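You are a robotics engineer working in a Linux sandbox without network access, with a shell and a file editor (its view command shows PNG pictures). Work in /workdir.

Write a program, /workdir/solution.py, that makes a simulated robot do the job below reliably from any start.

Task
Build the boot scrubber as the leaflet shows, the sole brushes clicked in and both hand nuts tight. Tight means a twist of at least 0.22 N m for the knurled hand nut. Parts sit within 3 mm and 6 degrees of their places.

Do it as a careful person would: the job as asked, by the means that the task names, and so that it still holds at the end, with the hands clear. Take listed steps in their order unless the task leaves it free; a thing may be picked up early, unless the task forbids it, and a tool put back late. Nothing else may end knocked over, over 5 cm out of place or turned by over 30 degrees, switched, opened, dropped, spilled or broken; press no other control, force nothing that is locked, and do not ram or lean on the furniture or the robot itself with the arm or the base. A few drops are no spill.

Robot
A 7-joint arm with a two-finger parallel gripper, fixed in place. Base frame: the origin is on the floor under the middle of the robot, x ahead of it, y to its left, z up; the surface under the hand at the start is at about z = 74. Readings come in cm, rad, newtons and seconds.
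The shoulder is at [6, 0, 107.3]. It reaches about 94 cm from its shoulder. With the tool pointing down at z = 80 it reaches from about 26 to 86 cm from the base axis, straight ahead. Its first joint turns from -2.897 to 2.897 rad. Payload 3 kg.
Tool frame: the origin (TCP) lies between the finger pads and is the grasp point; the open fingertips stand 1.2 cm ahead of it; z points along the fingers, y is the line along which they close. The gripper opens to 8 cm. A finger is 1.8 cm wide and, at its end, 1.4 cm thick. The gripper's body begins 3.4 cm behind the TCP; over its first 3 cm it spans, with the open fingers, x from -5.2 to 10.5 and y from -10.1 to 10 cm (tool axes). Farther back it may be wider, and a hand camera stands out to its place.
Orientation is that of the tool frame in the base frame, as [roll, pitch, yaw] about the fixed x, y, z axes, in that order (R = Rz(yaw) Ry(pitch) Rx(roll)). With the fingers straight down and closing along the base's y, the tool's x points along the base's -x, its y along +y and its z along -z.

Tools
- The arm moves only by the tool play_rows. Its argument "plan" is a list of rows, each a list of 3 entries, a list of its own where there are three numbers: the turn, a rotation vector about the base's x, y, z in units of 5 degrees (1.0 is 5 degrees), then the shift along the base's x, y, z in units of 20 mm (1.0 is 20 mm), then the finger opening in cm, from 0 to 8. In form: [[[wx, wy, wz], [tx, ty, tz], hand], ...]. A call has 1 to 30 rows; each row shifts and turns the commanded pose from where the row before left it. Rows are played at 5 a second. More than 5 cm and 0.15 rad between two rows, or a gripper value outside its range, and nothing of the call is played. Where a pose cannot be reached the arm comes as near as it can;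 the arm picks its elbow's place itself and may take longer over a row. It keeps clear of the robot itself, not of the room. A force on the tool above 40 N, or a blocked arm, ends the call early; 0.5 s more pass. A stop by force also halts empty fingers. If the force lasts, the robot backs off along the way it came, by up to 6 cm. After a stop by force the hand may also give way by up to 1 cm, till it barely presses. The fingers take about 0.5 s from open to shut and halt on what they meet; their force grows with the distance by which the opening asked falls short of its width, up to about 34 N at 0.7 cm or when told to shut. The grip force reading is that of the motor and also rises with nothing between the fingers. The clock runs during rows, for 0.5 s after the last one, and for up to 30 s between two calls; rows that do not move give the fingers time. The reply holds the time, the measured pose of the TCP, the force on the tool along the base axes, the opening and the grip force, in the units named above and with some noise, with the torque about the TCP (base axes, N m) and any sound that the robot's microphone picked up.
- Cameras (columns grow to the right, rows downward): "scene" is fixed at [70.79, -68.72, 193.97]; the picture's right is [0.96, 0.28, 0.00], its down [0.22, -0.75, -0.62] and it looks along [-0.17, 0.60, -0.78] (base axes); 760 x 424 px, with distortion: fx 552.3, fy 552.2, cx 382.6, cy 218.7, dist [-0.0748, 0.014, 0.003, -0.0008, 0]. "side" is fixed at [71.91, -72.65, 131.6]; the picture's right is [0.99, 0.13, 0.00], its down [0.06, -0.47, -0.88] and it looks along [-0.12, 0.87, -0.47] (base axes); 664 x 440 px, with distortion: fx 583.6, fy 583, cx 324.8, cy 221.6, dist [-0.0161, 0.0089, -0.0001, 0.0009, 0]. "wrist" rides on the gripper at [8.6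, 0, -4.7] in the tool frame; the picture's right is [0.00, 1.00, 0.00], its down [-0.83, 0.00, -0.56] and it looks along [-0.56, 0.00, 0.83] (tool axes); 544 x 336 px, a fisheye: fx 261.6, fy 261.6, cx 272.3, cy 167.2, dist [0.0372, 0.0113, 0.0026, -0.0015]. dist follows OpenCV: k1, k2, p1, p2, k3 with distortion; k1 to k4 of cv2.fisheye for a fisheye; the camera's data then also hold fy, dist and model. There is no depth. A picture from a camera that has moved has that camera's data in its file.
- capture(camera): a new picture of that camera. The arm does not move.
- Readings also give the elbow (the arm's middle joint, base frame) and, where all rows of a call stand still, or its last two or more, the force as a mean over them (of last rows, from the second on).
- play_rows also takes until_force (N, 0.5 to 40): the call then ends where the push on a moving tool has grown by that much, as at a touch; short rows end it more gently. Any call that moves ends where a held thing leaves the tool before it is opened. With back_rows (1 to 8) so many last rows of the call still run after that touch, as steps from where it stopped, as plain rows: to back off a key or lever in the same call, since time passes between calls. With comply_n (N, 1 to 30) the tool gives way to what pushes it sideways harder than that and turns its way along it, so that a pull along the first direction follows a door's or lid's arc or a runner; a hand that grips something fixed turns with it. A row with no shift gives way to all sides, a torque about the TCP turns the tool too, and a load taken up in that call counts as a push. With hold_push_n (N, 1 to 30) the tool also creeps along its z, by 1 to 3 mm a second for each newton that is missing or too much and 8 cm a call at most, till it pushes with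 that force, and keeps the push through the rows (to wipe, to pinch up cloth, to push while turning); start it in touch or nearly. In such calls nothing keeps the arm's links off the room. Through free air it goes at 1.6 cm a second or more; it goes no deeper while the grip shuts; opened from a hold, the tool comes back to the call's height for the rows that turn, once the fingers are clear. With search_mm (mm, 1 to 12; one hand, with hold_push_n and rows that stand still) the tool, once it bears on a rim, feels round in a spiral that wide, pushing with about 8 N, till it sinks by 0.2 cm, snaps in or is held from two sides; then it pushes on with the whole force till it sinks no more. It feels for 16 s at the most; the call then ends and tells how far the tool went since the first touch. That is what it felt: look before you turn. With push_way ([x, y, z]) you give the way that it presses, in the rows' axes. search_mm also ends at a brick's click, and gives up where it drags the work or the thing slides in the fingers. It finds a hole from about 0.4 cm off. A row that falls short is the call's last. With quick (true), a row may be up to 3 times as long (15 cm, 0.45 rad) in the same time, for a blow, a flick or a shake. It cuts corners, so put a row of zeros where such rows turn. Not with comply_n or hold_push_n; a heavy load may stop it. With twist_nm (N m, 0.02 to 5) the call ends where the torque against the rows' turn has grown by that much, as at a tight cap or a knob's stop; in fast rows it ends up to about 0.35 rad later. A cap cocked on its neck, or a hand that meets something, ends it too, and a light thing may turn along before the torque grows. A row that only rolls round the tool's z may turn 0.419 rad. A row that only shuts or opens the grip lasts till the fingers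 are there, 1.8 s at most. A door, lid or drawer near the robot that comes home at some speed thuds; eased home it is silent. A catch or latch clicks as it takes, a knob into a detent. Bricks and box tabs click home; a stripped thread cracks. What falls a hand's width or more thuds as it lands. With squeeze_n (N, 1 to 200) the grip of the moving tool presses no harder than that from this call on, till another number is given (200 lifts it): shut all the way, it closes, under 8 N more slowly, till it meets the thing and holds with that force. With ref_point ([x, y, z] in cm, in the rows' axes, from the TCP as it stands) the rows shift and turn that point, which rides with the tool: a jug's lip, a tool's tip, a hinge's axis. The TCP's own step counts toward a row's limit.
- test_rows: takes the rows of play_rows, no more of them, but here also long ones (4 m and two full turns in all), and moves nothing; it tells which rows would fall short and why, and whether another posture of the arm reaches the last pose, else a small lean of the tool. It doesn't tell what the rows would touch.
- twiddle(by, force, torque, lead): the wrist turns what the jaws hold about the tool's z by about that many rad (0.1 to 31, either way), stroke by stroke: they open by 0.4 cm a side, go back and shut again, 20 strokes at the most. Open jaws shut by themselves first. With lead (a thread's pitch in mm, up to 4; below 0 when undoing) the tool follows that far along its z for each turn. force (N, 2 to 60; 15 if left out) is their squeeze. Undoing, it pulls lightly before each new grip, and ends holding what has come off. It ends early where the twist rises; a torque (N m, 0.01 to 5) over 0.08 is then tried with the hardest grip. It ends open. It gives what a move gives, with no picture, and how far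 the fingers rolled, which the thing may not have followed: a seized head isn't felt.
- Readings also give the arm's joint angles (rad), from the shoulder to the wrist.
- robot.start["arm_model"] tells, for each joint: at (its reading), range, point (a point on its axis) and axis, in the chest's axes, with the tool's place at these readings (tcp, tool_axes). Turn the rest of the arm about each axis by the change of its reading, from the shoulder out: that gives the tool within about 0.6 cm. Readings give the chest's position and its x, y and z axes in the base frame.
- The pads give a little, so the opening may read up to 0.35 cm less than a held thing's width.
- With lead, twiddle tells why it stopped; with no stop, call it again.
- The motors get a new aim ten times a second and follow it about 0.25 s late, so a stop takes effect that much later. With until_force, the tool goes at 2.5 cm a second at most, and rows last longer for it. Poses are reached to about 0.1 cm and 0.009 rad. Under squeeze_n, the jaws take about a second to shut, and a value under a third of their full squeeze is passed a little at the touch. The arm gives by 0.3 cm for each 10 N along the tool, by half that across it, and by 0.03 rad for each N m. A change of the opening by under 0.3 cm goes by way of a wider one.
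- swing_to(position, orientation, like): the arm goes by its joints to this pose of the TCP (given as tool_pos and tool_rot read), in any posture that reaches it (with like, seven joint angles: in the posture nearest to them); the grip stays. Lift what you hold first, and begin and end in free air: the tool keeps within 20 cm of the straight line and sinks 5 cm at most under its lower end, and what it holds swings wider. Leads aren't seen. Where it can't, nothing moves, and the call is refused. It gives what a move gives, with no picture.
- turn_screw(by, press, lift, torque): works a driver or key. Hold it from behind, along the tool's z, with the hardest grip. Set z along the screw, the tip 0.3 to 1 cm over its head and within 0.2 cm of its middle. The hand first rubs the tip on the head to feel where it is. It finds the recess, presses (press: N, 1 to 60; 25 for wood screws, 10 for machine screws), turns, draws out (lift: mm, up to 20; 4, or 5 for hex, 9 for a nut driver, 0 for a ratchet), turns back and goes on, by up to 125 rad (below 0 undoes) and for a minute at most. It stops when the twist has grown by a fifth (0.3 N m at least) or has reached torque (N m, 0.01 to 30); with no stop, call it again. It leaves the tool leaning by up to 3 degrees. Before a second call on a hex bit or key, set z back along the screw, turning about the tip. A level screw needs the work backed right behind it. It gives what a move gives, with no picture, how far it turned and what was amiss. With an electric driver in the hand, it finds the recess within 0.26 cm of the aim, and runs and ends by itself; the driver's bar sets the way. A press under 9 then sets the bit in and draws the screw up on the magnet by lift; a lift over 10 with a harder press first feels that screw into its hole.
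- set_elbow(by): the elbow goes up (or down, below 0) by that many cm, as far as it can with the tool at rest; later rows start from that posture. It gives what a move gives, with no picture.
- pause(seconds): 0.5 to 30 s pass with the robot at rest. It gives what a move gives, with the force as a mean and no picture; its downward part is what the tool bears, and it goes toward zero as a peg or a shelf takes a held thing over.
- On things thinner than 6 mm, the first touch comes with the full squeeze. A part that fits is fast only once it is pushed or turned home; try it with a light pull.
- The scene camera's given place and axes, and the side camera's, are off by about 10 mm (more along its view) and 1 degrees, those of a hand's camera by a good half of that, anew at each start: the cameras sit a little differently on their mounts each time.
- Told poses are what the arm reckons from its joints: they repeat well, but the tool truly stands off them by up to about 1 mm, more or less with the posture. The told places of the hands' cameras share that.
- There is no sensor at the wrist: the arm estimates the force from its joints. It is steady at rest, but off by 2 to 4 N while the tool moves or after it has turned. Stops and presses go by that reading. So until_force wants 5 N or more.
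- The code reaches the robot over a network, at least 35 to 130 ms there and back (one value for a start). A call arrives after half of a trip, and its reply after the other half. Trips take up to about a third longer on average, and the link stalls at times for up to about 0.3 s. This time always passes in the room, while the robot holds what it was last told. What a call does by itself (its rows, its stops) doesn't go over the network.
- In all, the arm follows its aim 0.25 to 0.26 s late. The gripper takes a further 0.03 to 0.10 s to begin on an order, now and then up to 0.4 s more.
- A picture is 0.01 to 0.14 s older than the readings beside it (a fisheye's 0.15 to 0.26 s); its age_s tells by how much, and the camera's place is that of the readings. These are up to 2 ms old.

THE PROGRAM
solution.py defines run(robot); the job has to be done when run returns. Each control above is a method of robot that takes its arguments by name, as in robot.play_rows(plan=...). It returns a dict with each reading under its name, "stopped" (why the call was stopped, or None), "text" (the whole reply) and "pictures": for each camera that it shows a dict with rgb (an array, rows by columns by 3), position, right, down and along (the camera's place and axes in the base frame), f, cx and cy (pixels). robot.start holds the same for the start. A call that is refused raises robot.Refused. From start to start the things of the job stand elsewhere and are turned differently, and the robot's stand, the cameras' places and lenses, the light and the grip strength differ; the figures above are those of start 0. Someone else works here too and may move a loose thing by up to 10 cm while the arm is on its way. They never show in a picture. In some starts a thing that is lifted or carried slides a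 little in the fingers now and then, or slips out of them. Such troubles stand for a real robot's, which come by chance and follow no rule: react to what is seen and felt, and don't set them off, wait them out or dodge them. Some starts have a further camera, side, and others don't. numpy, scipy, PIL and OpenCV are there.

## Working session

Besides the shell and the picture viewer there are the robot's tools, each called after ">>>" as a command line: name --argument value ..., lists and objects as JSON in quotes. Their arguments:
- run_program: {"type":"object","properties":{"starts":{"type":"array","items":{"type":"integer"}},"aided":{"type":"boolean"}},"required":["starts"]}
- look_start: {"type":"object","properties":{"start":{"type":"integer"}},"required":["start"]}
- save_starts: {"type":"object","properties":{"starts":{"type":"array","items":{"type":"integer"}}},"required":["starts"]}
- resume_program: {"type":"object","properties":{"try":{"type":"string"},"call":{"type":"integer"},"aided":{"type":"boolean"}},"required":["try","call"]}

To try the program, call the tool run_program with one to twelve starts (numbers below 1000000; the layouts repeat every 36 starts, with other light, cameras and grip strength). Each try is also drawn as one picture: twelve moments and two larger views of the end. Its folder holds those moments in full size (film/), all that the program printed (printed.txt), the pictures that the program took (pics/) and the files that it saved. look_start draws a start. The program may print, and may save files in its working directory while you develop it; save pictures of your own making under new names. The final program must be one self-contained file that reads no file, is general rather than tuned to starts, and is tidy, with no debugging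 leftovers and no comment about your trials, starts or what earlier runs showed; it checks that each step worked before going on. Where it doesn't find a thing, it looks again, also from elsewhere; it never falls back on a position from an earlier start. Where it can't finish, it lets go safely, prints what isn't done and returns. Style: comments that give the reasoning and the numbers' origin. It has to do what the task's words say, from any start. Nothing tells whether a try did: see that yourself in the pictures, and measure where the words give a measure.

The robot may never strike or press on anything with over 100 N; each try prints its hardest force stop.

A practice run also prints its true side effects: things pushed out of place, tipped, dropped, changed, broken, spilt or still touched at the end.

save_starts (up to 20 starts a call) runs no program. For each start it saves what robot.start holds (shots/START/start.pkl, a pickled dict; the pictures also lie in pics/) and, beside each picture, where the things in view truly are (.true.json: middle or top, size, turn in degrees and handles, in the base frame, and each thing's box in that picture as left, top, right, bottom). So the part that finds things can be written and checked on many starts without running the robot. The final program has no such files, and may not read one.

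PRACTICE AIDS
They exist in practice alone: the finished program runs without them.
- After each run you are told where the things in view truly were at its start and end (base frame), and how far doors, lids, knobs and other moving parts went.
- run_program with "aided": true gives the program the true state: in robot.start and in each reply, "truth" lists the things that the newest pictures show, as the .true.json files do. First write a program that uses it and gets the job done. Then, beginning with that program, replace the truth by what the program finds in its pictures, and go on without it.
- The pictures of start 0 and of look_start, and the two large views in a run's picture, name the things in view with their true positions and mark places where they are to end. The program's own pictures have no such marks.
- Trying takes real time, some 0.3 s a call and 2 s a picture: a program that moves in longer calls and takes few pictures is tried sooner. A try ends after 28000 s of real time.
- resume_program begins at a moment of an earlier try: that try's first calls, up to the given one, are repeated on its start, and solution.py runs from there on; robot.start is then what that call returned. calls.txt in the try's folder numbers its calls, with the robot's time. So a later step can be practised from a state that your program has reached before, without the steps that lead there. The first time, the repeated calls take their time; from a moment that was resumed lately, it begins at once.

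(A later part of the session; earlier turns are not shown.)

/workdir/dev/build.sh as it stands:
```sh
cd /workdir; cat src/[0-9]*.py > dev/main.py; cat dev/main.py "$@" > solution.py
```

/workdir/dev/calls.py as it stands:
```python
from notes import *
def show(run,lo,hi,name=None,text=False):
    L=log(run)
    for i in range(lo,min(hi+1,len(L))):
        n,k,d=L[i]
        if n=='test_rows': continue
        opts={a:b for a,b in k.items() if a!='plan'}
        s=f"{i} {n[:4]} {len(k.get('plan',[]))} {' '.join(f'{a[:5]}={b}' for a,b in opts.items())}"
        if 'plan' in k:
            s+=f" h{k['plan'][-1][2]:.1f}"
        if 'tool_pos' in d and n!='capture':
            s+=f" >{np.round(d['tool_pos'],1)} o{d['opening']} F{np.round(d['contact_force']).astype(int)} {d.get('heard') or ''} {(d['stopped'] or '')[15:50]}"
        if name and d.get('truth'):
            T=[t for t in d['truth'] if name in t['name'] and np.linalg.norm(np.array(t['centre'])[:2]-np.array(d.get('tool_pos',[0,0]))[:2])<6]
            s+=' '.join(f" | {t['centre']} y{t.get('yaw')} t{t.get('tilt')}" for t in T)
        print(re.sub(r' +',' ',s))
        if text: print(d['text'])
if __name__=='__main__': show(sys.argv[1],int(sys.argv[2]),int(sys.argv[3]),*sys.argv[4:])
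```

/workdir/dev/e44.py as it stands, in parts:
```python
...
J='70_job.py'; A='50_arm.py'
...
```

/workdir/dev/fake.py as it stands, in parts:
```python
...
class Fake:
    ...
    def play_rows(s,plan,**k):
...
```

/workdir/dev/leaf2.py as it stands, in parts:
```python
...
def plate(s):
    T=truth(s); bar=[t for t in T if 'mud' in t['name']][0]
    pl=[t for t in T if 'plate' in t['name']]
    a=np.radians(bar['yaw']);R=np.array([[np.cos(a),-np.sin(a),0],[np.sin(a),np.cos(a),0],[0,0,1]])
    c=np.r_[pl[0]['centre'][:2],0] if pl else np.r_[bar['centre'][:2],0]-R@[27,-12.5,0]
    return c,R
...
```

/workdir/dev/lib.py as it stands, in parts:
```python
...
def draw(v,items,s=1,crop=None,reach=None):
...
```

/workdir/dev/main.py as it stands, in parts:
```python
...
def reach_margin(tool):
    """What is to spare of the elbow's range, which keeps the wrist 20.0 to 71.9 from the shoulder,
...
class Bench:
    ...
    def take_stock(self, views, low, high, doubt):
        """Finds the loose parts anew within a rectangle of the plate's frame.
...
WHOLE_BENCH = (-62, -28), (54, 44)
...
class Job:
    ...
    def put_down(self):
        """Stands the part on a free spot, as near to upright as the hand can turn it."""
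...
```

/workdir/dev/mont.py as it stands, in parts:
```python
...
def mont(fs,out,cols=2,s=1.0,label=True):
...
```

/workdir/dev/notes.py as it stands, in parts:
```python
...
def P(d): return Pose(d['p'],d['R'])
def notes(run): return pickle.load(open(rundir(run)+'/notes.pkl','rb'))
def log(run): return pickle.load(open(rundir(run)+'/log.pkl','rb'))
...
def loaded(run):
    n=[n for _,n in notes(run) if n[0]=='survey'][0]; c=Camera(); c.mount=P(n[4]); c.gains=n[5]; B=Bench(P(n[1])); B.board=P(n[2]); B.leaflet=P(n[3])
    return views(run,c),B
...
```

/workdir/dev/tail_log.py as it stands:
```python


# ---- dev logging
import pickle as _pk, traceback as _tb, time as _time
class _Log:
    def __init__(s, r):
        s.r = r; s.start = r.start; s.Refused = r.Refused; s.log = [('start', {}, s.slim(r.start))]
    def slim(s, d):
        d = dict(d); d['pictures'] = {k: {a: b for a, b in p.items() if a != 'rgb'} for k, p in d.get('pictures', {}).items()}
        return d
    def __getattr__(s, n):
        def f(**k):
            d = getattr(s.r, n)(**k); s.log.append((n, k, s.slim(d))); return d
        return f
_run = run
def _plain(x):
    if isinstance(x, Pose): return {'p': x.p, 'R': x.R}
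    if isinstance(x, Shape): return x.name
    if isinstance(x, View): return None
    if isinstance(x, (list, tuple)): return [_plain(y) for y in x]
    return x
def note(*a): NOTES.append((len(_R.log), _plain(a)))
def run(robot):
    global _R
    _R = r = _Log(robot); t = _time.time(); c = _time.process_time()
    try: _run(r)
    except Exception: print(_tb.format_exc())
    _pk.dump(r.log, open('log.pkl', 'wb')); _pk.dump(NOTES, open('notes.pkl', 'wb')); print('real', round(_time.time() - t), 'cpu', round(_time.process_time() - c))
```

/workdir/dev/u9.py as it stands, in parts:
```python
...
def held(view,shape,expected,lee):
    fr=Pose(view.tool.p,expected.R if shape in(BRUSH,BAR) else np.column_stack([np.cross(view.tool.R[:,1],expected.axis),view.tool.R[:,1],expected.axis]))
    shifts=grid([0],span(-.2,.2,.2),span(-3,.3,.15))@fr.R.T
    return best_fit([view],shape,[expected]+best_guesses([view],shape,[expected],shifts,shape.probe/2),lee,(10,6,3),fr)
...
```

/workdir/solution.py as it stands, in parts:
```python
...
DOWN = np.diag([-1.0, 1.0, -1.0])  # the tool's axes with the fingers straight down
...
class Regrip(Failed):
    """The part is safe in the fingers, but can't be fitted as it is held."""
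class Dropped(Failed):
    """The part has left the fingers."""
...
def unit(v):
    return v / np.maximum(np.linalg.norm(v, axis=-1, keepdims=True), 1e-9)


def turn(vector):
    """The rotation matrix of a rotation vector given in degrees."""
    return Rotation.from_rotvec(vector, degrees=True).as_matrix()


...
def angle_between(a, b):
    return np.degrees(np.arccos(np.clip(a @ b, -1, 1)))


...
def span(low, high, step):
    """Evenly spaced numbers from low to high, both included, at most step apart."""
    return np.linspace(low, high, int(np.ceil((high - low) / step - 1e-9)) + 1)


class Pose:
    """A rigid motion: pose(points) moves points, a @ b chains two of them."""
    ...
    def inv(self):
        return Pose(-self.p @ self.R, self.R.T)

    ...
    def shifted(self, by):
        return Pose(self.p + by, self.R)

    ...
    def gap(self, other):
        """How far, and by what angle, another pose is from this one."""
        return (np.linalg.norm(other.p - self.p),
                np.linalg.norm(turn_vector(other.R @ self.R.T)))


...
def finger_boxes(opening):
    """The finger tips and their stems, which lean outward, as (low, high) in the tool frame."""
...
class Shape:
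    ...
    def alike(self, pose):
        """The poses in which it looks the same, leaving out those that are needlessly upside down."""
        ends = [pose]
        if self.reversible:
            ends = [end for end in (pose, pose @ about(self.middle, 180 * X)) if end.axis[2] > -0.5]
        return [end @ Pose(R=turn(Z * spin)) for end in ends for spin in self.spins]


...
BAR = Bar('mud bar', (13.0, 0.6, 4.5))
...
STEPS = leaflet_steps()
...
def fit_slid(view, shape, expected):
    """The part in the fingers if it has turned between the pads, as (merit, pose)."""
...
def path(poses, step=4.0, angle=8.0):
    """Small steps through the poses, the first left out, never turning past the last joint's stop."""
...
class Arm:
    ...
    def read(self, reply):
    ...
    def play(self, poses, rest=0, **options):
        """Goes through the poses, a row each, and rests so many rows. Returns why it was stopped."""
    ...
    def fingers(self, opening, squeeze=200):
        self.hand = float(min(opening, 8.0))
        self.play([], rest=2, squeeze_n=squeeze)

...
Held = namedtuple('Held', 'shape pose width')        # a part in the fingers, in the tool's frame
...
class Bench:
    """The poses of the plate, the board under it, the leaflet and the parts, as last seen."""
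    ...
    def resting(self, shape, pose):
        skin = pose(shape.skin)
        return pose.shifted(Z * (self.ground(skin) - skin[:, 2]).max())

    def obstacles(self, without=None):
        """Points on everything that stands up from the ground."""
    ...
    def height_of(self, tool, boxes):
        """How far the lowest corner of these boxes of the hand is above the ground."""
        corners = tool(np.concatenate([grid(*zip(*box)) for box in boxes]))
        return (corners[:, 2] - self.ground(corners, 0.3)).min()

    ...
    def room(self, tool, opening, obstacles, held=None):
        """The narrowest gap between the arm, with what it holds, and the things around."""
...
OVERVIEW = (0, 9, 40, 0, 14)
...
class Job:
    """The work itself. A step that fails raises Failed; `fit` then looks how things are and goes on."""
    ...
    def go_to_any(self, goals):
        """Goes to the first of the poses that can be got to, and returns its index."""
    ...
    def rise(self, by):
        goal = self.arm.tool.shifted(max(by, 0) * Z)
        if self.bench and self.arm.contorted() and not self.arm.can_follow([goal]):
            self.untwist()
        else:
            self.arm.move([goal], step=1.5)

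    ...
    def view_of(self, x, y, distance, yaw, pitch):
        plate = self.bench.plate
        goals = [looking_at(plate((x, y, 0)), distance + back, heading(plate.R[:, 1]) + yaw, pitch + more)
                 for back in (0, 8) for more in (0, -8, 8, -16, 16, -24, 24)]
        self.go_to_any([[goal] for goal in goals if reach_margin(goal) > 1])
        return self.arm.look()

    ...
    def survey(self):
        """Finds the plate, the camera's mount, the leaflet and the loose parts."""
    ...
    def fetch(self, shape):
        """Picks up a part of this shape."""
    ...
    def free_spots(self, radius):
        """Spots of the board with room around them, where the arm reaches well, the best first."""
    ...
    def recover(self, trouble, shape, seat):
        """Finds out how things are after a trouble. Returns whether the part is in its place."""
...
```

```bash
cd /workdir && cp dev/final_v1.py solution.py; cd dev && cat > y1.py <<'E'
from notes import *
ims=[]
for run in sorted(glob.glob('/workdir/runs/029_*')):
    run=os.path.basename(run); V,B=loaded(run); N=notes(run); row=''
    for i,n in N:
        if n[0] in('hover','foot'):
            v=[v for v in V if v.i==i-1][0]; exp=v.tool@P(n[1])
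            m,p=fit_slid(v,BAR,exp)
            def lean(p):
                a=p.R[:,0]*np.sign(p.R[2,0]); f=unit(v.tool.axis*[1,1,0]); return np.degrees(np.arcsin(a@f))
            row+=f' {n[0]} m{m:.2f} exp {lean(exp):.1f} fit {lean(p):.1f} d{(v.tool.inv(p(BAR.middle))-v.tool.inv(exp(BAR.middle))).round(2)}'
            if n[0]=='hover': ims.append(draw(v,[(BAR,p)],0.8))
        if n[0]=='fell': print(run[4:],re.sub(' +',' ',row),'fell',round(n[2]-n[1],1)); row=''
mont(ims[::3][:9],'a',3)
E
python3 y1.py; python3 calls.py 029_start33 60 88 mud | grep -v capt | cut -c1-150; python3 - <<'E'
from calls import *
L=log('029_start47'); i=[i for i,(n,k,d) in enumerate(L) if 'left the' in (d.get('stopped') or '')][-1]
show('029_start47',i-6,i+1,'mud')
E
```

```text
start12  hover m0.74 exp 51.5 fit -51.4 d[-0.52 -0.2 0.02] foot m0.73 exp 78.8 fit -78.8 d[-0.57 -0.13 0.06] fell 0.0
start12  hover m0.78 exp 0.1 fit -0.4 d[-0.32 -0.18 0.01] foot m0.82 exp 0.1 fit -0.1 d[-0.3 -0.17 0.02] fell 0.1
start12  hover m0.42 exp 48.1 fit 47.6 d[-0.56 0.02 -0.26] foot m0.43 exp 51.5 fit 51.1 d[-0.5 0.02 -0.28] fell 0.0
start12  hover m0.85 exp -0.0 fit -0.2 d[-0.31 0.07 -0.03] foot m0.83 exp -0.0 fit -0.1 d[-0.28 0.08 -0.04] fell -2.1
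start12  hover m0.87 exp -0.1 fit -0.6 d[-0.31 0.11 -0.04] foot m0.88 exp -0.1 fit -0.4 d[-0.34 0.13 -0.01] fell -1.9
start27  hover m0.87 exp 15.6 fit 15.6 d[-0.12 -0.09 -0.03] foot m0.88 exp 29.1 fit 29.1 d[-0.08 -0.07 -0.07] fell 0.1
start27  hover m0.87 exp 0.4 fit 0.5 d[-0.25 -0.01 0.03] foot m0.86 exp 0.4 fit 0.7 d[-0.24 -0.05 0.03] fell 8.5
start27  hover m0.35 exp 0.2 fit -1.1 d[ 0.2 0.18 -0.2 ] foot m0.36 exp 0.2 fit -1.0 d[ 0.16 0.2 -0.21] fell -0.8
start27  hover m0.35 exp 0.2 fit 1.4 d[0.18 0.1 0.01] foot m0.34 exp 0.0 fit 1.2 d[ 0.18 0.08 -0. ] fell 7.0
start27  hover m0.77 exp -0.0 fit 0.4 d[-0.22 -0.12 -0.16] foot m0.79 exp 0.1 fit 0.5 d[-0.22 -0.14 -0.18] fell 9.0
start47  hover m0.24 exp -0.1 fit 3.2 d[-0.06 0.08 0.12] foot m0.34 exp -0.1 fit 3.0 d[-0.05 0.08 0.11] fell -0.1
start47  hover m0.32 exp 0.2 fit 2.6 d[-0.03 0.06 0.35] foot m0.32 exp 0.2 fit 3.3 d[0.17 0.07 0.43] fell -0.1
start47  hover m0.29 exp 0.3 fit 1.5 d[0.07 0.08 0.21] foot m0.29 exp 0.4 fit 1.3 d[0.09 0.12 0.09] fell 8.5
start59  hover m0.34 exp 0.2 fit 1.8 d[0.13 0.06 0.08] foot m0.34 exp 0.3 fit 0.2 d[0.19 0.08 0.04] fell 9.4
start59  hover m0.76 exp 0.2 fit 2.4 d[-0.76 0.05 0.04] foot m0.80 exp 0.2 fit 0.4 d[-0.34 0.2 -0.06] fell -1.9
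start59  hover m0.65 exp 0.3 fit 3.0 d[-0.6 -0.01 -0.03] foot m0.67 exp 0.3 fit 1.4 d[-0.35 0.13 -0.01] fell 7.7
start59  hover m0.84 exp 0.2 fit 0.6 d[-0.32 -0.05 -0.1 ] foot m0.86 exp 0.2 fit 0.7 d[-0.36 -0.02 -0.14] fell 9.1
start59  hover m0.81 exp 0.1 fit 0.1 d[-0.42 0.18 -0.04] foot m0.75 exp -0.0 fit 1.6 d[-0.61 0.06 0.04] fell 0.0
start9  hover m0.79 exp 78.5 fit -78.5 d[-0.03 0.1 -0.01] foot m0.83 exp 0.0 fit -0.0 d[-0.05 0.08 0.01] fell 0.0
start9  hover m0.90 exp 0.2 fit 0.4 d[-0.18 0. -0.27] foot m0.90 exp 0.2 fit 0.4 d[-0.2 -0.03 -0.29] fell 6.4
start9  hover m0.34 exp 0.1 fit 0.4 d[0.1 0.05 0.3 ] foot m0.36 exp 0.1 fit 0.6 d[0.09 0.05 0.3 ] fell -0.1
start9  hover m0.30 exp -0.0 fit -0.2 d[0.17 0.07 0.15] foot m0.34 exp 0.1 fit 0.5 d[0.17 0.06 0.14] fell -0.1
start9  hover m0.35 exp -0.2 fit 0.3 d[0.75 0.04 0.69] foot m0.34 exp -0.2 fit 0.8 d[0.13 0.03 0.17] fell -1.2
60 play 12 h8.0 >[65.3 3. 93.9] o8.0 F[ 1 1 -2] | [65.1, 5.1, 75.8] y-78.0 t65
63 play 9 h6.1 >[63.6 5.2 82.8] o6.09 F[ 1 1 -2] | [65.1, 5.1, 75.8] y-78.0 t65
65 play 2 h6.1 >[64.2 5.3 80.8] o6.09 F[ 1 2 -2] | [65.1, 5.1, 75.8] y-78.0 t65
66 play 8 until=8 h6.1 >[64.9 5.5 76.8] o6.09 F[ 0 -1 1] 8: the force on the tool changed by | [65.1, 5.1, 75.8] y-78.0 t65
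67 play 2 squee=200 h0.0 >[65.1 5.5 77.2] o0.0 F[ 0 -2 2] 1: the force on the tool passed its | [64.6, 4.9, 75.5] y-86.0 t77
68 play 11 h0.0 >[65.2 5.5 91. ] o0.0 F[1 0 0] | [64.7, 4.9, 75.5] y-86.0 t87
70 play 24 h8.0 >[62.9 8.8 93.9] o8.0 F[ 0 -1 -2] | [64.7, 4.9, 75.5] y-86.0 t87
73 play 12 h8.0 >[66.2 5.6 94.3] o8.0 F[-1 0 -1] | [64.7, 4.9, 75.5] y-86.0 t87
76 play 12 h8.0 >[63.6 2.1 94. ] o8.0 F[0 0 1] | [64.7, 4.9, 75.5] y-86.0 t87
79 play 8 h6.1 >[63.3 5.1 82.7] o6.09 F[ 1 -1 0] | [64.7, 4.9, 75.5] y-86.0 t87
82 play 6 h6.1 >[64.5 5.6 82. ] o6.09 F[0 0 1] | [64.7, 4.9, 75.5] y-86.0 t87
83 play 2 h6.1 >[64.6 5.5 80. ] o6.09 F[ 0 -1 1] | [64.7, 4.9, 75.5] y-86.0 t87
84 play 8 until=8 h6.1 >[64.6 5.2 76. ] o6.09 F[ 0 -2 0] | [64.7, 4.9, 75.5] y-86.0 t87
85 play 2 squee=200 h0.0 >[64.6 5.3 76. ] o4.43 F[ 0 -1 0] | [64.6, 4.9, 75.5] y-86.0 t87
86 play 5 h0.0 >[64.6 5.4 80.9] o4.43 F[ 0 0 -1] | [64.6, 5.0, 80.4] y-86.0 t87
87 play 8 h0.0 >[64.6 5.3 91. ] o4.43 F[ 0 0 -1] | [64.6, 5.0, 90.5] y-86.0 t87
88 play 2 h0.0 >[64.6 5.3 91. ] o4.43 F[ 0 0 -1] | [64.6, 5.0, 90.4] y-86.0 t87
183 capt 0 camer=wrist
184 play 2 h6.1 >[32.8 31.2 79.4] o6.09 F[0 1 0] | [35.8, 27.5, 76.0] y130.0 t90
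185 play 8 until=8 h6.1 >[34.4 29.2 76.2] o6.09 F[-1 0 0] | [35.8, 27.5, 76.0] y130.0 t90
186 play 2 squee=200 h0.0 >[34.4 29.2 76.2] o4.47 F[-1 0 0] | [35.8, 27.5, 76.0] y130.0 t90
187 play 6 h0.0 >[36.3 29.2 81.3] o4.47 F[ 0 0 -1] | [37.7, 27.5, 81.1] y130.0 t90
189 play 8 h0.0 >[36.4 29.2 91. ] o0.0 F[-1 0 -1] thud, thud 8: the held thing left the tool; th
190 play 1 h0.0 >[36.4 29.2 91. ] o0.0 F[-1 0 -1] 
```

View /workdir/view/a.png

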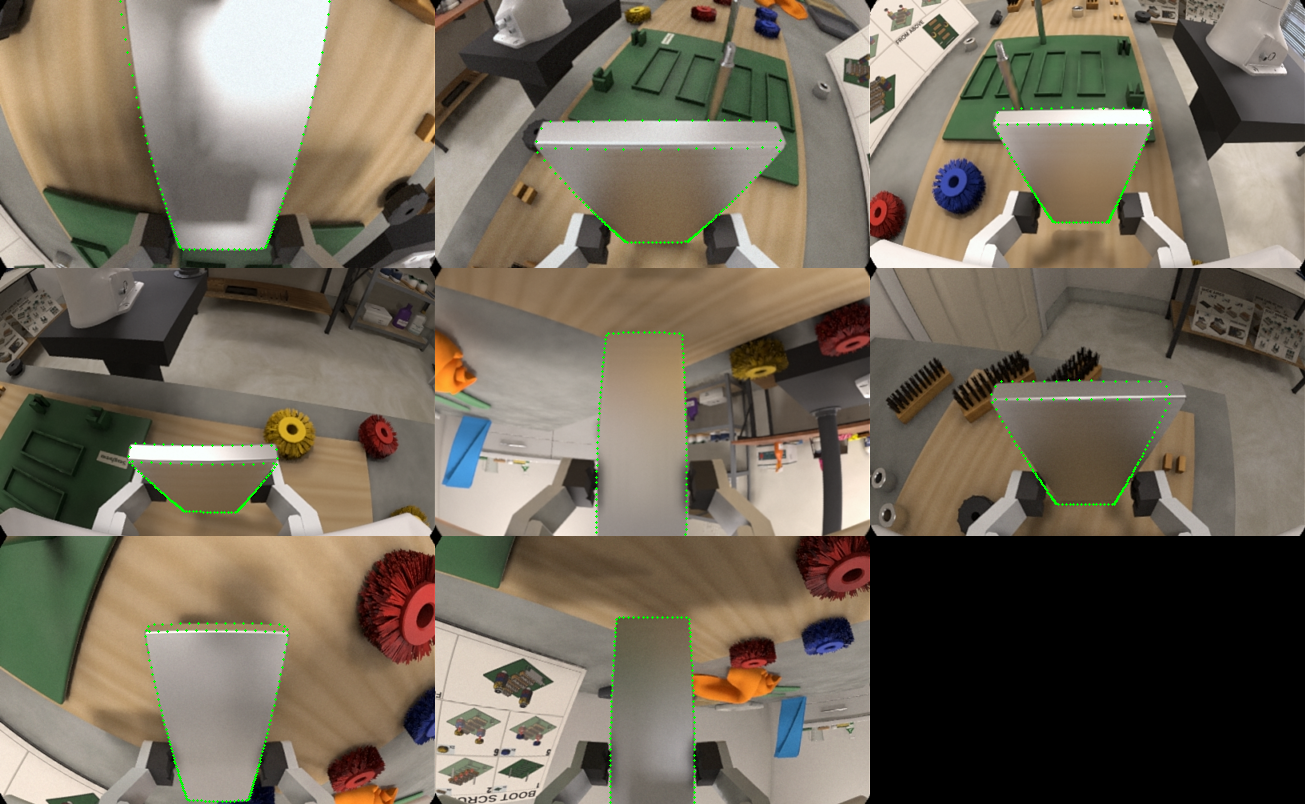

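```bash
cd /workdir && grep -l "ABCDE" runs/*/solution.py; for f in $(grep -l "ABCDE" runs/*/solution.py); do cut -c1-420 $(dirname $f)/printed.txt | head -3; done; cd dev; python3 - <<'E'
from notes import *
run='029_start33'; V,B=loaded(run); N=notes(run)
i,n=[(i,n) for i,n in N if n[0]=='grip'][-1]
part,tool=P(n[3]),P(n[4]); print(i,n[2],angle_between(tool.axis,-Z),tool.p,part(BAR.middle))
best=min(((tool.gap(p@g.pose)[1]+tool.gap(p@g.pose)[0],g,p) for g in BAR.grips for p in BAR.alike(part)),key=first)
g,p=best[1:]; in_hand=Pose((p.inv@tool).p,g.squared).inv; held=Held(BAR,in_hand,4.5)
ob=B.obstacles()
for rest in BAR.rests:
    print('lean',angle_between(rest@in_hand.inv.axis,-Z).round(),end=' ')
    pose=B.resting(BAR,Pose(B.board((25,0,.6)),rest)@Pose(-BAR.middle))
    for fall in(0,.7):
        t=pose.shifted(fall*Z)@in_hand.inv; print(fall,round(B.room(t,6.1,ob,held),2),round(B.height_of(t,finger_boxes(6.1)),2),end='; ')
    print()
E
```

```text
runs/019_start11/solution.py
runs/019_start15/solution.py
runs/019_start25/solution.py
A 81.1 74.8; B 81.1 80.8; C 81.0 81.0; D 81.0 81.0; E 81.1 81.0; A 81.0 81.0; B 81.1 81.1; C 81.1 81.1; D 81.2 81.1; E 81.2 81.1; A 81.1 81.1; B 81.1 81.1; C 81.1 81.1; D 81.2 81.1; E 81.2 81.1; A 81.1 81.0; B 81.1 81.0; C 81.0 81.0; D 81.1 81.0; E 81.1 81.0; real 342 cpu 33
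A 74.9 74.9; B 74.9 74.9; C 74.9 74.9; D 75.0 74.9; E 75.0 74.9; A 74.9 74.9; B 74.9 74.9; C 74.9 74.9; D 75.0 74.9; E 75.0 74.9; A 74.9 74.9; B 74.9 74.9; C 74.9 74.9; D 75.0 74.9; E 75.0 74.9; A 74.9 74.9; B 74.9 74.9; C 74.9 74.9; D 74.9 74.9; E 74.9 74.9; real 247 cpu 18
A 81.1 74.9; real 406 cpu 40
83 19.642500088914947 3.9684028464310903 [64.59  5.22 76.01] [64.59  5.22 75.25]
lean 90.0 0 -8.83 -3.71; 0.7 -7.36 -3.01; 
lean 90.0 0 -5.55 5.55; 0.7 -4.85 6.25; 
lean 90.0 0 1.05 5.65; 0.7 1.75 6.35; 
lean 180.0 0 -28.46 -3.86; 0.7 -27.76 -3.16; 
lean 0.0 0 -0.57 -0.14; 0.7 2.23 0.56; 
```

```bash
cd /workdir/dev && cat > tail_end3.py <<'E'


def _let_go(job, wider):
    arm = job.arm
    if job.held.width < 4 or abs((arm.tool @ job.held.pose).R[2, 0]) < 0.9: return _lg(job, wider)
    def where():
        t = [t for t in _R.log[-1][2].get('truth') or [] if 'mud' in t['name']]
        return arm.tool.inv(t[0]['centre'])[2].round(1) if t else 99
    z = where(); k = 'BCD'[(_n[0] + int(abs(job.bench.plate.p[1]))) % 3]; _n[0] += 1
    if k == 'B':
        for s in (12, 5, 2): arm.fingers(0, s)
        arm.play([arm.aim.shifted(-d * Z) for d in (0.1, 0.2, 0.3, 0.4)], 2); arm.fingers(0, 1)
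    if k == 'C':
        for _ in range(2):
            arm.read(arm.robot.play_rows(plan=[[[0, 0, 0], [0, 0, -0.02], h] for h in (4.8, 0, 0, 0)]))
    if k == 'D':
        arm.fingers(0, 3)
        arm.play([arm.aim.shifted(-d * Z) for d in span(0.2, 2, 0.2)], 2); arm.fingers(0, 1)
    y = where()
    _lg(job, wider); arm.play([], rest=3)
    print(k, z, y, where(), end='; ')
    if abs(where() - z) < 0.4:
        arm.fingers(0); arm.play([arm.aim.shifted(unit(arm.aim.axis * [1, 1, 0]) * d) for d in (0.5, 1)]); arm.read(arm.robot.play_rows(plan=[[[0, 0, 0], (unit(arm.aim.axis * [1, 1, 0]) * 0.5).tolist(), h] for h in (0, 0, 6.1, 6.1)])); arm.aim = arm.tool; arm.hand = 4.8
_n = [0]
_lg, Job.let_go = Job.let_go, _let_go
Job.with_next_grip = lambda job, shape, options: options
def run(robot):
    job = Job(robot); job.survey(); arm, bench = job.arm, job.bench
    job.seat = STEPS[-1][1]; job.sits = lambda *a: False
    for _ in range(16):
        if _n[0] >= 6: break
        job.tried = []
        try:
            try: job.fetch(BAR)
            except Regrip as why:
                if 'level' not in str(why): raise
            spot = job.free_spots(7)[0]
            job.go_to_any([[Pose(spot + 8 * Z, turn(Z * s) @ turn(25 * X) @ DOWN)] for s in (90, -90, 0, 45)])
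            arm.fingers(8); job.held = None; job.picked_at = arm.tool.p
            raise Dropped('T')
        except GiveUp as e: print(e); break
        except Failed as why:
            try: job.recover(why, BAR, job.seat)
            except Failed as e:
                print(e)
                try: job.recover(e if isinstance(e, Dropped) else Regrip(), BAR, job.seat)
                except Failed as e: print(e); break
E
cat fake.py | cut -c1-200 | head -40; cd ..; sh dev/build.sh dev/tail_end3.py dev/tail_log.py; python3 -c "import ast;ast.parse(open('solution.py').read())"
```

```text
# kinematic dry run: survey pictures of a real run, then vision stubbed
from notes import *
class Fake:
    Refused=RuntimeError
    def __init__(s): s.T=Pose([45,10,104],DOWN); s.o=8; s.t=0; s.n=0; s.h=8
    def rep(s): return dict(tool_pos=s.T.p,tool_rot=Rotation.from_matrix(s.T.R).as_euler('xyz'),opening=s.o,**{'joint angles':[0]*6+[np.radians(wrist_roll(s.T))]},contact_force=[0,0,0],wrist_torque=[0
    def pause(s,seconds): return s.rep()
    def test_rows(s,plan): assert len(plan)<=30; return dict(text='ok')
    def capture(s,camera): return dict(pictures=dict(wrist=s.pic))
    def play_rows(s,plan,**k):
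        assert 1<=len(plan)<=30; s.t+=.2*len(plan)+.6; s.n+=1
        for w,t,h in plan:
            assert 0<=h<=8
            w=np.array(w)*5; assert np.linalg.norm(t)*2<=5 and np.linalg.norm(w)<=(24 if np.hypot(*w[:2])<1e-3 else 8.59),(w,t)
            s.T=Pose(s.T.p+np.array(t)*2,turn(w)@s.T.R)
            if h: s.h=h
            s.o=h or (s.w if s.w==3.7 else s.h-PLAY)
        return s.rep()
if __name__=='__main__':
  for run in sys.argv[2:]:
    vs,B=loaded(run); B.take_stock(vs[:10],*WHOLE_BENCH,.25); B.first_parts=list(B.loose)
    R=Fake(); R.pic=vs[0].picture; J=Job(R); J.bench=B; J.look_closely=lambda p:p; J.track_plate=lambda v:None; J.sits=lambda *a:J.rise(8) or J.fin; J.measure_held=lambda v:J.held.pose; J.clicked=lamb
    def la(p):
        q=B.loose[-1]
        if isinstance(q.shape,Round):
            t=angle_between(q.pose.axis,Z); goal=0 if t<40 else 180 if t>150 else 90 if t>70 else 48
            B.loose[-1]=q._replace(pose=B.resting(q.shape,about(q.pose.p,unit(np.cross(Z,q.pose.axis))*(goal-t))@q.pose))
    J.look_around=la; done=set()
    for shp,seat in STEPS[:int(os.environ.get("N",15))]:
        R.w=shp.width; main.NOTES.clear(); t=time.time(); k=int(sys.argv[1])
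        if k and len(B.stock(shp))==1:
            q=B.stock(shp)[0]; B.loose.remove(q); B.loose.append(q._replace(pose=B.resting(shp,Pose(q.pose.p+(shp is BAR)*5*B.plate.R[:,1],turn(Z*heading(q.pose.R[:,0]))@shp.falls[-min(k,len(shp.falls
        import io,contextlib
        try:
            with contextlib.redirect_stdout(io.StringIO()): J.fit(shp,seat)
        except GiveUp as e: print(e,set(n[2] for n in main.NOTES if n[0]=='trouble')); B.fitted.append((shp,seat)); J.held=None; B.loose=[p for p in B.loose if p.shape is not shp]
        S=[f'g{n[2]:.0f}/{angle_between(n[4].axis,-Z):.0f}' if n[0]=='grip' else f'down t{angle_between(n[2].axis,Z):.0f}/{angle_between(n[3].axis,-Z):.0f}' for n in main.NOTES if n[0] in('grip','down
        if len(S)>1: print(run[4:],shp.name,round(R.t),f'cpu{time.time()-t:.0f}',*S[:8])
```

>>> run_program --starts '[9,59,27,12,3,10]' --aided true

```text
start 9: the program ran to its end; ended at 573 s after 381 calls; force stops 0; side effects: none; picture: runs/030_start9/film.png
truly, at the start (base frame, cm): spacer sleeve middle [58.4, -6.1, 75.0], turned 83.0 degrees; bristle ring middle [32.1, 55.2, 75.8], turned 20.0 degrees; bristle ring middle [25.3, 49.1, 75.8], turned -59.0 degrees; bristle ring middle [19.4, 35.4, 75.6], turned 78.0 degrees; spacer sleeve middle [70.5, 0.1, 75.6], turned 106.0 degrees; bristle ring middle [33.2, 38.7, 75.8], turned 95.0 degrees; bristle ring middle [43.4, 56.7, 75.8], turned -147.0 degrees; bristle ring middle [27.8, 27.7, 75.6], turned -66.0 degrees; mud bar middle [64.3, -3.5, 76.8], turned -45.0 degrees; sole brush middle [86.5, 15.3, 76.3], turned 160.0 degrees; sole brush middle [95.1, 6.0, 75.9], turned -136.0 degrees; sole brush middle [73.3, 20.1, 76.5], turned -144.0 degrees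; sole brush middle [78.8, 5.0, 76.5], turned -56.0 degrees; knurled hand nut middle [62.7, 4.7, 75.6], turned 40.0 degrees; knurled hand nut middle [79.9, -8.4, 75.0], turned 130.0 degrees; polishing cloth middle [26.6, 73.2, 75.8], its own corners [[19.3, 71.4, 74.3], [28.3, 69.3, 74.3], [39.6, 71.0, 74.3], [20.1, 75.2, 76.8]], 36% lying open
truly, at the end (base frame, cm): spacer sleeve middle [58.4, -6.1, 75.0], turned 83.0 degrees; bristle ring middle [32.1, 55.2, 75.8], turned 20.0 degrees; bristle ring middle [25.3, 49.1, 75.8], turned -59.0 degrees; bristle ring middle [19.4, 35.4, 75.6], turned 78.0 degrees; spacer sleeve middle [70.5, 0.1, 75.6], turned 106.0 degrees; bristle ring middle [33.2, 38.8, 75.8], turned 95.0 degrees; bristle ring middle [43.4, 56.7, 75.8], turned -147.0 degrees; bristle ring middle [27.8, 27.7, 75.6], turned -66.0 degrees; mud bar middle [44.3, 44.2, 74.9], turned 100.0 degrees; sole brush middle [86.5, 15.3, 76.3], turned 160.0 degrees; sole brush middle [95.1, 6.0, 75.9], turned -136.0 degrees; sole brush middle [73.3, 20.1, 76.5], turned -144.0 degrees; sole brush middle [78.8, 5.0, 76.5], turned -56.0 degrees; knurled hand nut middle [62.7, 4.7, 75.6], turned 40.0 degrees; knurled hand nut middle [79.9, -8.4, 75.0], turned 130.0 degrees; boot scrubber plate middle [54.1, 24.4, 80.3], turned -45.0 degrees
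real 536 cpu 68

start 59: the program ran to its end; ended at 589 s after 315 calls; force stops 0; side effects: none; picture: runs/030_start59/film.png
truly, at the start (base frame, cm): spacer sleeve middle [72.3, 32.1, 75.6], turned -46.0 degrees; bristle ring middle [32.0, 49.6, 75.8], turned 97.0 degrees; bristle ring middle [39.7, 57.3, 75.8], turned -155.0 degrees; bristle ring middle [15.3, 51.5, 75.8], turned 180.0 degrees; spacer sleeve middle [77.4, 33.7, 75.0], turned 112.0 degrees; bristle ring middle [37.7, 70.6, 75.6], turned -176.0 degrees; bristle ring middle [21.8, 69.1, 75.2], turned -12.0 degrees; bristle ring middle [23.3, 37.7, 75.5], turned -162.0 degrees; mud bar middle [60.8, 7.1, 76.8], turned -45.0 degrees; sole brush middle [81.9, 15.8, 76.5], turned 102.0 degrees; sole brush middle [88.3, 26.7, 75.9], turned -66.0 degrees; sole brush middle [45.2, 15.1, 75.9], turned -44.0 degrees; sole brush middle [77.4, 8.3, 76.5], turned -65.0 degrees; knurled hand nut middle [68.6, 21.8, 75.6], turned -131.0 degrees; knurled hand nut middle [55.2, 16.1, 75.6], turned -13.0 degrees; boot scrubber plate middle [50.6, 35.0, 80.3], turned -45.0 degrees
truly, at the end (base frame, cm): spacer sleeve middle [72.3, 32.1, 75.6], turned -46.0 degrees; bristle ring middle [32.0, 49.6, 75.8], turned 97.0 degrees; bristle ring middle [39.7, 57.3, 75.8], turned -155.0 degrees; bristle ring middle [15.3, 51.5, 75.8], turned 180.0 degrees; spacer sleeve middle [77.4, 33.7, 75.0], turned 112.0 degrees; bristle ring middle [37.7, 70.6, 75.6], turned -176.0 degrees; bristle ring middle [21.8, 69.1, 75.2], turned -12.0 degrees; bristle ring middle [23.3, 37.7, 75.5], turned -162.0 degrees; mud bar middle [68.4, 5.8, 74.9], turned 111.0 degrees; sole brush middle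 [81.9, 15.8, 76.5], turned 102.0 degrees; sole brush middle [88.3, 26.7, 75.9], turned -66.0 degrees; sole brush middle [45.2, 15.1, 75.9], turned -44.0 degrees; sole brush middle [77.4, 8.3, 76.5], turned -65.0 degrees; knurled hand nut middle [68.6, 21.8, 75.6], turned -131.0 degrees; knurled hand nut middle [55.2, 16.1, 75.6], turned -13.0 degrees; boot scrubber plate middle [50.6, 35.0, 80.3], turned -45.0 degrees
D 1.2 0.5 9.4; B 2.6 2.3 2.3; C 0.8 -0.8 -0.8; D 2.4 0.9 0.8; B 1.2 1.1 1.1; C 1.1 0.9 -1.3; real 589 cpu 97

start 27: the program ran to its end; ended at 569 s after 308 calls; force stops 0; side effects: none; picture: runs/030_start27/film.png
truly, at the start (base frame, cm): spacer sleeve middle [64.4, 2.3, 75.0], turned -95.0 degrees; bristle ring middle [30.0, 54.9, 75.5], turned -71.0 degrees; bristle ring middle [53.6, 32.3, 75.8], turned 90.0 degrees; bristle ring middle [42.0, 57.9, 75.2], turned 52.0 degrees; spacer sleeve middle [42.3, -9.1, 75.6], turned 50.0 degrees; bristle ring middle [64.3, 37.1, 75.2], turned -10.0 degrees; bristle ring middle [47.1, 46.6, 75.8], turned 62.0 degrees; bristle ring middle [31.4, 42.0, 75.8], turned -108.0 degrees; mud bar middle [33.0, -13.0, 76.8], turned -90.0 degrees; sole brush middle [59.6, -18.5, 76.5], turned -86.0 degrees; sole brush middle [51.5, -20.8, 76.5], turned -118.0 degrees; sole brush middle [40.0, -28.2, 75.9], turned 4.0 degrees; sole brush middle [38.9, -18.0, 76.5], turned -90.0 degrees; knurled hand nut middle [61.9, -8.5, 75.6], turned -143.0 degrees; knurled hand nut middle [27.1, -8.7, 75.0], turned -93.0 degrees; boot scrubber plate middle [45.5, 14.0, 80.3], turned -90.0 degrees
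truly, at the end (base frame, cm): spacer sleeve middle [64.4, 2.3, 75.0], turned -95.0 degrees; bristle ring middle [30.0, 54.9, 75.5], turned -71.0 degrees; bristle ring middle [53.6, 32.3, 75.8], turned 90.0 degrees; bristle ring middle [42.0, 57.9, 75.2], turned 52.0 degrees; spacer sleeve middle [42.3, -9.1, 75.6], turned 50.0 degrees; bristle ring middle [64.3, 37.1, 75.2], turned -10.0 degrees; bristle ring middle [47.1, 46.6, 75.8], turned 62.0 degrees; bristle ring middle [31.4, 42.0, 75.8], turned -108.0 degrees; mud bar middle [43.2, 28.1, 75.5], turned 106.0 degrees; sole brush middle [59.6, -18.5, 76.5], turned -86.0 degrees; sole brush middle [51.5, -20.8, 76.5], turned -118.0 degrees; sole brush middle [40.0, -28.2, 75.9], turned 4.0 degrees; sole brush middle [38.9, -18.0, 76.5], turned -90.0 degrees; knurled hand nut middle [61.9, -8.5, 75.6], turned -143.0 degrees; knurled hand nut middle [27.1, -8.7, 75.0], turned -93.0 degrees; boot scrubber plate middle [45.5, 14.0, 80.3], turned -90.0 degrees
C 3.1 3.0 12.1; D 1.8 1.1 9.8; B 2.9 2.7 2.7; C 1.2 1.3 1.2; D 2.3 1.0 0.9; B 3.0 2.8 1.8; real 585 cpu 111

start 12: the program ran to its end; ended at 463 s after 240 calls; force stops 0; side effects: none; picture: runs/030_start12/film.png
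truly, at the start (base frame, cm): spacer sleeve middle [65.4, -4.1, 75.0], turned -86.0 degrees; bristle ring middle [45.1, 26.7, 75.8], turned 31.0 degrees; bristle ring middle [56.1, 12.4, 75.8], turned 54.0 degrees; bristle ring middle [29.4, 26.5, 75.6], turned 105.0 degrees; spacer sleeve middle [79.2, -37.4, 75.0], turned -26.0 degrees; bristle ring middle [41.9, 12.2, 75.8], turned -168.0 degrees; bristle ring middle [56.6, 22.0, 75.8], turned -40.0 degrees; bristle ring middle [28.5, 6.9, 75.6], turned 36.0 degrees; mud bar middle [33.0, -38.0, 76.8], turned -90.0 degrees; sole brush middle [58.4, -49.2, 76.5], turned 104.0 degrees; sole brush middle [47.5, -47.5, 76.5], turned -12.0 degrees; sole brush middle [30.1, -47.5, 76.5], turned -176.0 degrees; sole brush middle [38.9, -43.0, 76.5], turned -90.0 degrees; knurled hand nut middle [57.5, -36.1, 75.6], turned -101.0 degrees; knurled hand nut middle [30.9, -26.8, 75.6], turned 107.0 degrees; boot scrubber plate middle [45.5, -11.0, 80.3], turned -90.0 degrees
truly, at the end (base frame, cm): spacer sleeve middle [65.4, -4.1, 75.0], turned -86.0 degrees; bristle ring middle [45.1, 26.7, 75.8], turned 31.0 degrees; bristle ring middle [56.1, 12.4, 75.8], turned 54.0 degrees; bristle ring middle [29.4, 26.5, 75.6], turned 105.0 degrees; spacer sleeve middle [79.2, -37.4, 75.0], turned -26.0 degrees; bristle ring middle [41.9, 12.2, 75.8], turned -168.0 degrees; bristle ring middle [56.6, 22.0, 75.8], turned -40.0 degrees; bristle ring middle [28.5, 6.9, 75.6], turned 36.0 degrees; mud bar middle [39.1, -30.6, 74.9], turned -10.0 degrees; sole brush middle [58.4, -49.2, 76.5], turned 104.0 degrees; sole brush middle [47.5, -47.5, 76.5], turned -12.0 degrees; sole brush middle [30.1, -47.5, 76.5], turned -176.0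 degrees; sole brush middle [38.9, -43.0, 76.5], turned -90.0 degrees; knurled hand nut middle [57.5, -36.0, 75.6], turned -101.0 degrees; knurled hand nut middle [30.9, -26.8, 75.6], turned 107.0 degrees; boot scrubber plate middle [45.5, -11.0, 80.3], turned -90.0 degrees
C 3.0 2.7 2.8; D 1.8 1.1 10.0; B 1.6 1.5 -0.5; C 2.4 2.2 1.5; D 2.5 1.1 0.9; B 2.5 2.3 1.6; real 536 cpu 111

start 3: the program ran to its end; ended at 399 s after 225 calls; force stops 0; side effects: none; picture: runs/030_start3/film.png
truly, at the start (base frame, cm): spacer sleeve middle [68.2, -46.8, 75.0], turned -43.0 degrees; bristle ring middle [46.1, -3.4, 75.8], turned 39.0 degrees; bristle ring middle [61.8, -3.3, 75.6], turned -139.0 degrees; bristle ring middle [30.7, 24.1, 75.2], turned -77.0 degrees; spacer sleeve middle [35.2, -36.5, 75.6], turned 111.0 degrees; bristle ring middle [47.9, 26.4, 75.2], turned 129.0 degrees; bristle ring middle [52.4, 15.3, 75.8], turned -166.0 degrees; bristle ring middle [36.7, 7.2, 75.8], turned -96.0 degrees; mud bar middle [33.0, -48.0, 76.8], turned -90.0 degrees; sole brush middle [59.8, -37.1, 76.5], turned 173.0 degrees; sole brush middle [51.3, -53.0, 76.5], turned -90.0 degrees; sole brush middle [45.1, -53.0, 76.5], turned -90.0 degrees; sole brush middle [38.9, -53.0, 76.5], turned -90.0 degrees; knurled hand nut middle [59.5, -61.7, 75.0], turned -174.0 degrees; knurled hand nut middle [46.7, -36.9, 75.6], turned -9.0 degrees; boot scrubber plate middle [45.5, -21.0, 80.3], turned -90.0 degrees
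truly, at the end (base frame, cm): spacer sleeve middle [68.2, -46.8, 75.0], turned -43.0 degrees; bristle ring middle [46.1, -3.4, 75.8], turned 39.0 degrees; bristle ring middle [61.8, -3.3, 75.6], turned -139.0 degrees; bristle ring middle [30.7, 24.1, 75.2], turned -77.0 degrees; spacer sleeve middle [35.2, -36.5, 75.6], turned 111.0 degrees; bristle ring middle [47.9, 26.4, 75.2], turned 129.0 degrees; bristle ring middle [52.4, 15.3, 75.8], turned -166.0 degrees; bristle ring middle [36.7, 7.2, 75.8], turned -96.0 degrees; mud bar middle [54.6, 3.6, 81.1], turned -92.0 degrees; sole brush middle [59.8, -37.1, 76.5], turned 173.0 degrees; sole brush middle [51.3, -53.0, 76.5], turned -90.0 degrees; sole brush middle [45.1, -53.0, 76.5], turned -90.0 degrees; sole brush middle [38.9, -53.0, 76.5], turned -90.0 degrees; knurled hand nut middle [59.5, -61.7, 75.0], turned -174.0 degrees; knurled hand nut middle [46.7, -36.9, 75.6], turned -9.0 degrees; boot scrubber plate middle [45.5, -21.0, 80.3], turned -90.0 degrees
B 2.0 1.9 1.2; C 2.7 2.6 1.6; D 2.6 1.5 0.6; B 2.7 2.4 10.9; C 1.2 1.2 1.2; D 2.7 1.4 1.4; real 435 cpu 73

start 10: the program ran to its end; ended at 638 s after 391 calls; force stops 0; side effects: none; picture: runs/030_start10/film.png
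truly, at the start (base frame, cm): spacer sleeve middle [63.2, 35.6, 75.0], turned 26.0 degrees; bristle ring middle [28.6, 40.7, 75.8], turned 138.0 degrees; bristle ring middle [19.5, 27.7, 75.5], turned 140.0 degrees; bristle ring middle [40.1, 45.3, 75.8], turned 148.0 degrees; spacer sleeve middle [94.0, 6.8, 75.0], turned -11.0 degrees; bristle ring middle [39.0, 34.4, 75.8], turned -64.0 degrees; bristle ring middle [50.3, 55.9, 75.2], turned 141.0 degrees; bristle ring middle [30.4, 53.0, 75.8], turned 169.0 degrees; mud bar middle [60.8, -7.1, 76.8], turned -45.0 degrees; sole brush middle [82.3, -0.1, 76.5], turned -63.0 degrees; sole brush middle [89.1, 16.7, 75.9], turned -116.0 degrees; sole brush middle [76.0, -7.0, 76.5], turned 138.0 degrees; sole brush middle [73.2, 11.2, 76.5], turned 23.0 degrees; knurled hand nut middle [72.4, -15.5, 75.0], turned -3.0 degrees; knurled hand nut middle [57.1, 3.8, 75.6], turned 110.0 degrees; boot scrubber plate middle [50.6, 20.9, 80.3], turned -45.0 degrees
truly, at the end (base frame, cm): spacer sleeve middle [63.2, 35.6, 75.0], turned 26.0 degrees; bristle ring middle [28.6, 40.7, 75.8], turned 138.0 degrees; bristle ring middle [19.5, 27.7, 75.5], turned 140.0 degrees; bristle ring middle [40.1, 45.3, 75.8], turned 148.0 degrees; spacer sleeve middle [94.0, 6.8, 75.0], turned -11.0 degrees; bristle ring middle [39.0, 34.4, 75.8], turned -64.0 degrees; bristle ring middle [50.3, 55.9, 75.2], turned 141.0 degrees; bristle ring middle [30.4, 53.0, 75.8], turned 169.0 degrees; mud bar middle [66.0, 1.1, 74.9], turned 80.0 degrees; sole brush middle [82.3, -0.1, 76.5], turned -63.0 degrees; sole brush middle [89.1, 16.7, 75.9], turned -116.0 degrees; sole brush middle [76.0, -7.0, 76.5], turned 138.0 degrees; sole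 brush middle [73.2, 11.2, 76.5], turned 23.0 degrees; knurled hand nut middle [72.4, -15.5, 75.0], turned -3.0 degrees; knurled hand nut middle [57.1, 3.8, 75.6], turned 110.0 degrees; boot scrubber plate middle [50.6, 20.9, 80.3], turned -45.0 degrees
real 568 cpu 83
```

```bash
cd /workdir && cp dev/final_v1.py solution.py; cd dev; cat main.py > /dev/null; python3 - <<'E'
from fake import *
for run in ('029_start33','030_start9','030_start10'):
    vs,B=loaded(run); N=notes(run); B.take_stock(vs[:10],*WHOLE_BENCH,.25); B.first_parts=list(B.loose); B.loose=[p for p in B.loose if p.shape is not BAR]
    i,n=[(i,n) for i,n in N if n[0]=='grip'][-1]
    part,tool=P(n[3]),P(n[4])
    g,p=min(((tool.gap(p@g.pose)[1]+tool.gap(p@g.pose)[0],g,p) for g in BAR.grips for p in BAR.alike(part)),key=first)[1:]
    in_hand=Pose((p.inv@tool).p,g.squared).inv
    R=Fake(); R.T=tool.shifted(15*Z); R.o=4.4; R.w=4.5; J=Job(R); J.bench=B; J.held=Held(BAR,in_hand,4.5); J.arm.hand=0.
    print(run,round(n[2],1),g.cost,angle_between(tool.axis,-Z).round(),len(J.free_spots(6.5)))
    J.with_next_grip=lambda s,o:(print('options',len(o),[round(x[0],1) for x in o[:6]]),o)[1]
    J.look_around=lambda p:None
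    try: J.put_down(); print('ok')
    except Failed as e: print(e)
    print([f"{n[0]}{angle_between(P(n[4 if n[0]=='grip' else 3]).axis,-Z):.0f}" for i,n in N if n[0] in('grip','down','trouble')][:16])
E
sed -n '1750,1752p' ../runs/028_start23/calls.txt; sed -n '264,268p' ../runs/028_start23/calls.txt; cat tail_untw.py
```

```text
029_start33 19.6 17.0 4.0 6
options 0 []
there is no way for the hand to get there
['grip0', 'grip13', 'grip4']
030_start9 18.8 17.0 0.0 6
options 39 [4.0, 4.1, 4.1, 4.2, 4.2, 4.3]
ok
['grip0', 'grip0', 'down0', 'grip1', 'down0', 'grip0', 'down0', 'grip1', 'grip1', 'down0', 'grip0', 'down0', 'grip0', 'down0', 'grip1', 'down0']
030_start10 18.8 17.0 1.0 6
options 28 [3.0, 3.1, 3.1, 3.2, 3.2, 3.3]
ok
['grip0', 'grip1', 'down0', 'grip1', 'down0', 'grip1', 'grip1', 'down0', 'grip1', 'down0', 'grip1', 'down0', 'grip1', 'down0', 'grip1', 'down0']
1750 866.2 s play_rows
1751 867.1 s play_rows
1752 868.0 s play_rows
264 481.1 s test_rows
265 481.4 s test_rows
266 482.2 s play_rows
267 482.4 s test_rows
268 482.6 s test_rows

def run(robot):
    arm = Arm(robot); towards = turn(Z * heading(arm.tool.p - SHOULDER))
    goal = Pose(SHOULDER + towards @ (55, 0, 6), towards @ DOWN)
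    arm.play(path([arm.aim, goal])); print(arm.joints.round())
    try: arm.untwist(goal)
    except robot.Refused as e: print(e)
    print(arm.joints.round(), arm.tool.p, goal.p)
```

```bash
cd /workdir/dev; python3 - <<'E'
from fake import *
run='029_start33'
vs,B=loaded(run); N=notes(run); B.take_stock(vs[:10],*WHOLE_BENCH,.25); B.first_parts=list(B.loose); B.loose=[p for p in B.loose if p.shape is not BAR]
i,n=[(i,n) for i,n in N if n[0]=='grip'][-1]
part,tool=P(n[3]),P(n[4])
g,p=min(((tool.gap(p@g.pose)[1]+tool.gap(p@g.pose)[0],g,p) for g in BAR.grips for p in BAR.alike(part)),key=first)[1:]
in_hand=Pose((p.inv@tool).p,g.squared).inv
R=Fake(); R.T=tool.shifted(15*Z); J=Job(R); J.bench=B; held=Held(BAR,in_hand,4.5); ob=B.obstacles()
for spot in J.free_spots(6.5)[:3]:
    pose=B.resting(BAR,Pose(spot,BAR.rests[4])@Pose(-BAR.middle)); t=pose.shifted(.7*Z)@in_hand.inv
    print(spot,t.p,B.room(t,6.1,ob,held),reach_margin(t),angle_between(BAR.rests[4]@in_hand.inv.axis,-Z))
import inspect; print(inspect.getsource(Job.put_down)[:1300])
E
```

```text
[66.73  6.33 74.57] [66.68  6.33 76.31] -0.44733544874843734 11.304870628185057 0.0
[63.89  9.15 74.57] [63.84  9.15 76.31] -0.08707793626928434 11.00139171511692 0.0
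[66.71 11.99 74.56] [66.66 11.98 76.31] -0.495017701741137 10.782681249505117 0.0
    def put_down(self):
        """Stands the part on a free spot, as near to upright as the hand can turn it."""
        arm, bench, (shape, in_hand, width) = self.arm, self.bench, self.held
        obstacles, spots, options = bench.obstacles(), self.free_spots(shape.high[0]), []
        # Fingertips that reach below the part have to let it fall the last few mm.
        for rank, (fall, rest) in enumerate(itertools.product((0, 0.7), shape.rests)):
            if len(options) > 12 or angle_between(rest @ in_hand.inv.axis, -Z) > MOST_LEAN:
                continue
            for (order, spot), spin in itertools.product(enumerate(spots), range(0, 360, 20)):
                pose = bench.resting(shape, Pose(spot, turn(Z * spin) @ rest) @ Pose(-shape.middle))
                tool = pose.shifted(fall * Z) @ in_hand.inv
                way = [tool.shifted(by) for by in (0 * Z, 4 * Z, 9 * Z, -3 * tool.axis)]
                if all(bench.room(step, width + PLAY, obstacles, self.held) > GAP and reach_margin(step) > 1
                       for step in way):
                    cost = rank + order / 5 + tool.gap(arm.tool)[1] / 200
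                    options.append((cost + self.wear(tool), tool, pose))
        options = self.with_next_grip(shape, sorted(options, key=first))
        _, tool
```

```bash
cd /workdir/dev; python3 - <<'E'
from notes import *
n=[n for _,n in notes('028_start23') if n[0]=='survey'][0]
def s(d): return f"Pose({d['p'].tolist()}, np.array({d['R'].tolist()}))"
open('tail_flip.py','w').write(f'''

def run(robot):
    job = Job(robot); arm = job.arm; job.bench = Bench({s(n[1])}); job.bench.board = {s(n[2])}; job.bench.leaflet = {s(n[3])}
    print(arm.joints.round(), arm.tool.p)
    job.rise(3); print(arm.joints.round(), arm.tool.p)
    job.view_of(*OVERVIEW); print(arm.joints.round(), arm.tool.p)
''')
E
cd ..; sh dev/build.sh dev/tail_flip.py; python3 -c "import ast;ast.parse(open('solution.py').read())"
```

```text
(no output)
```

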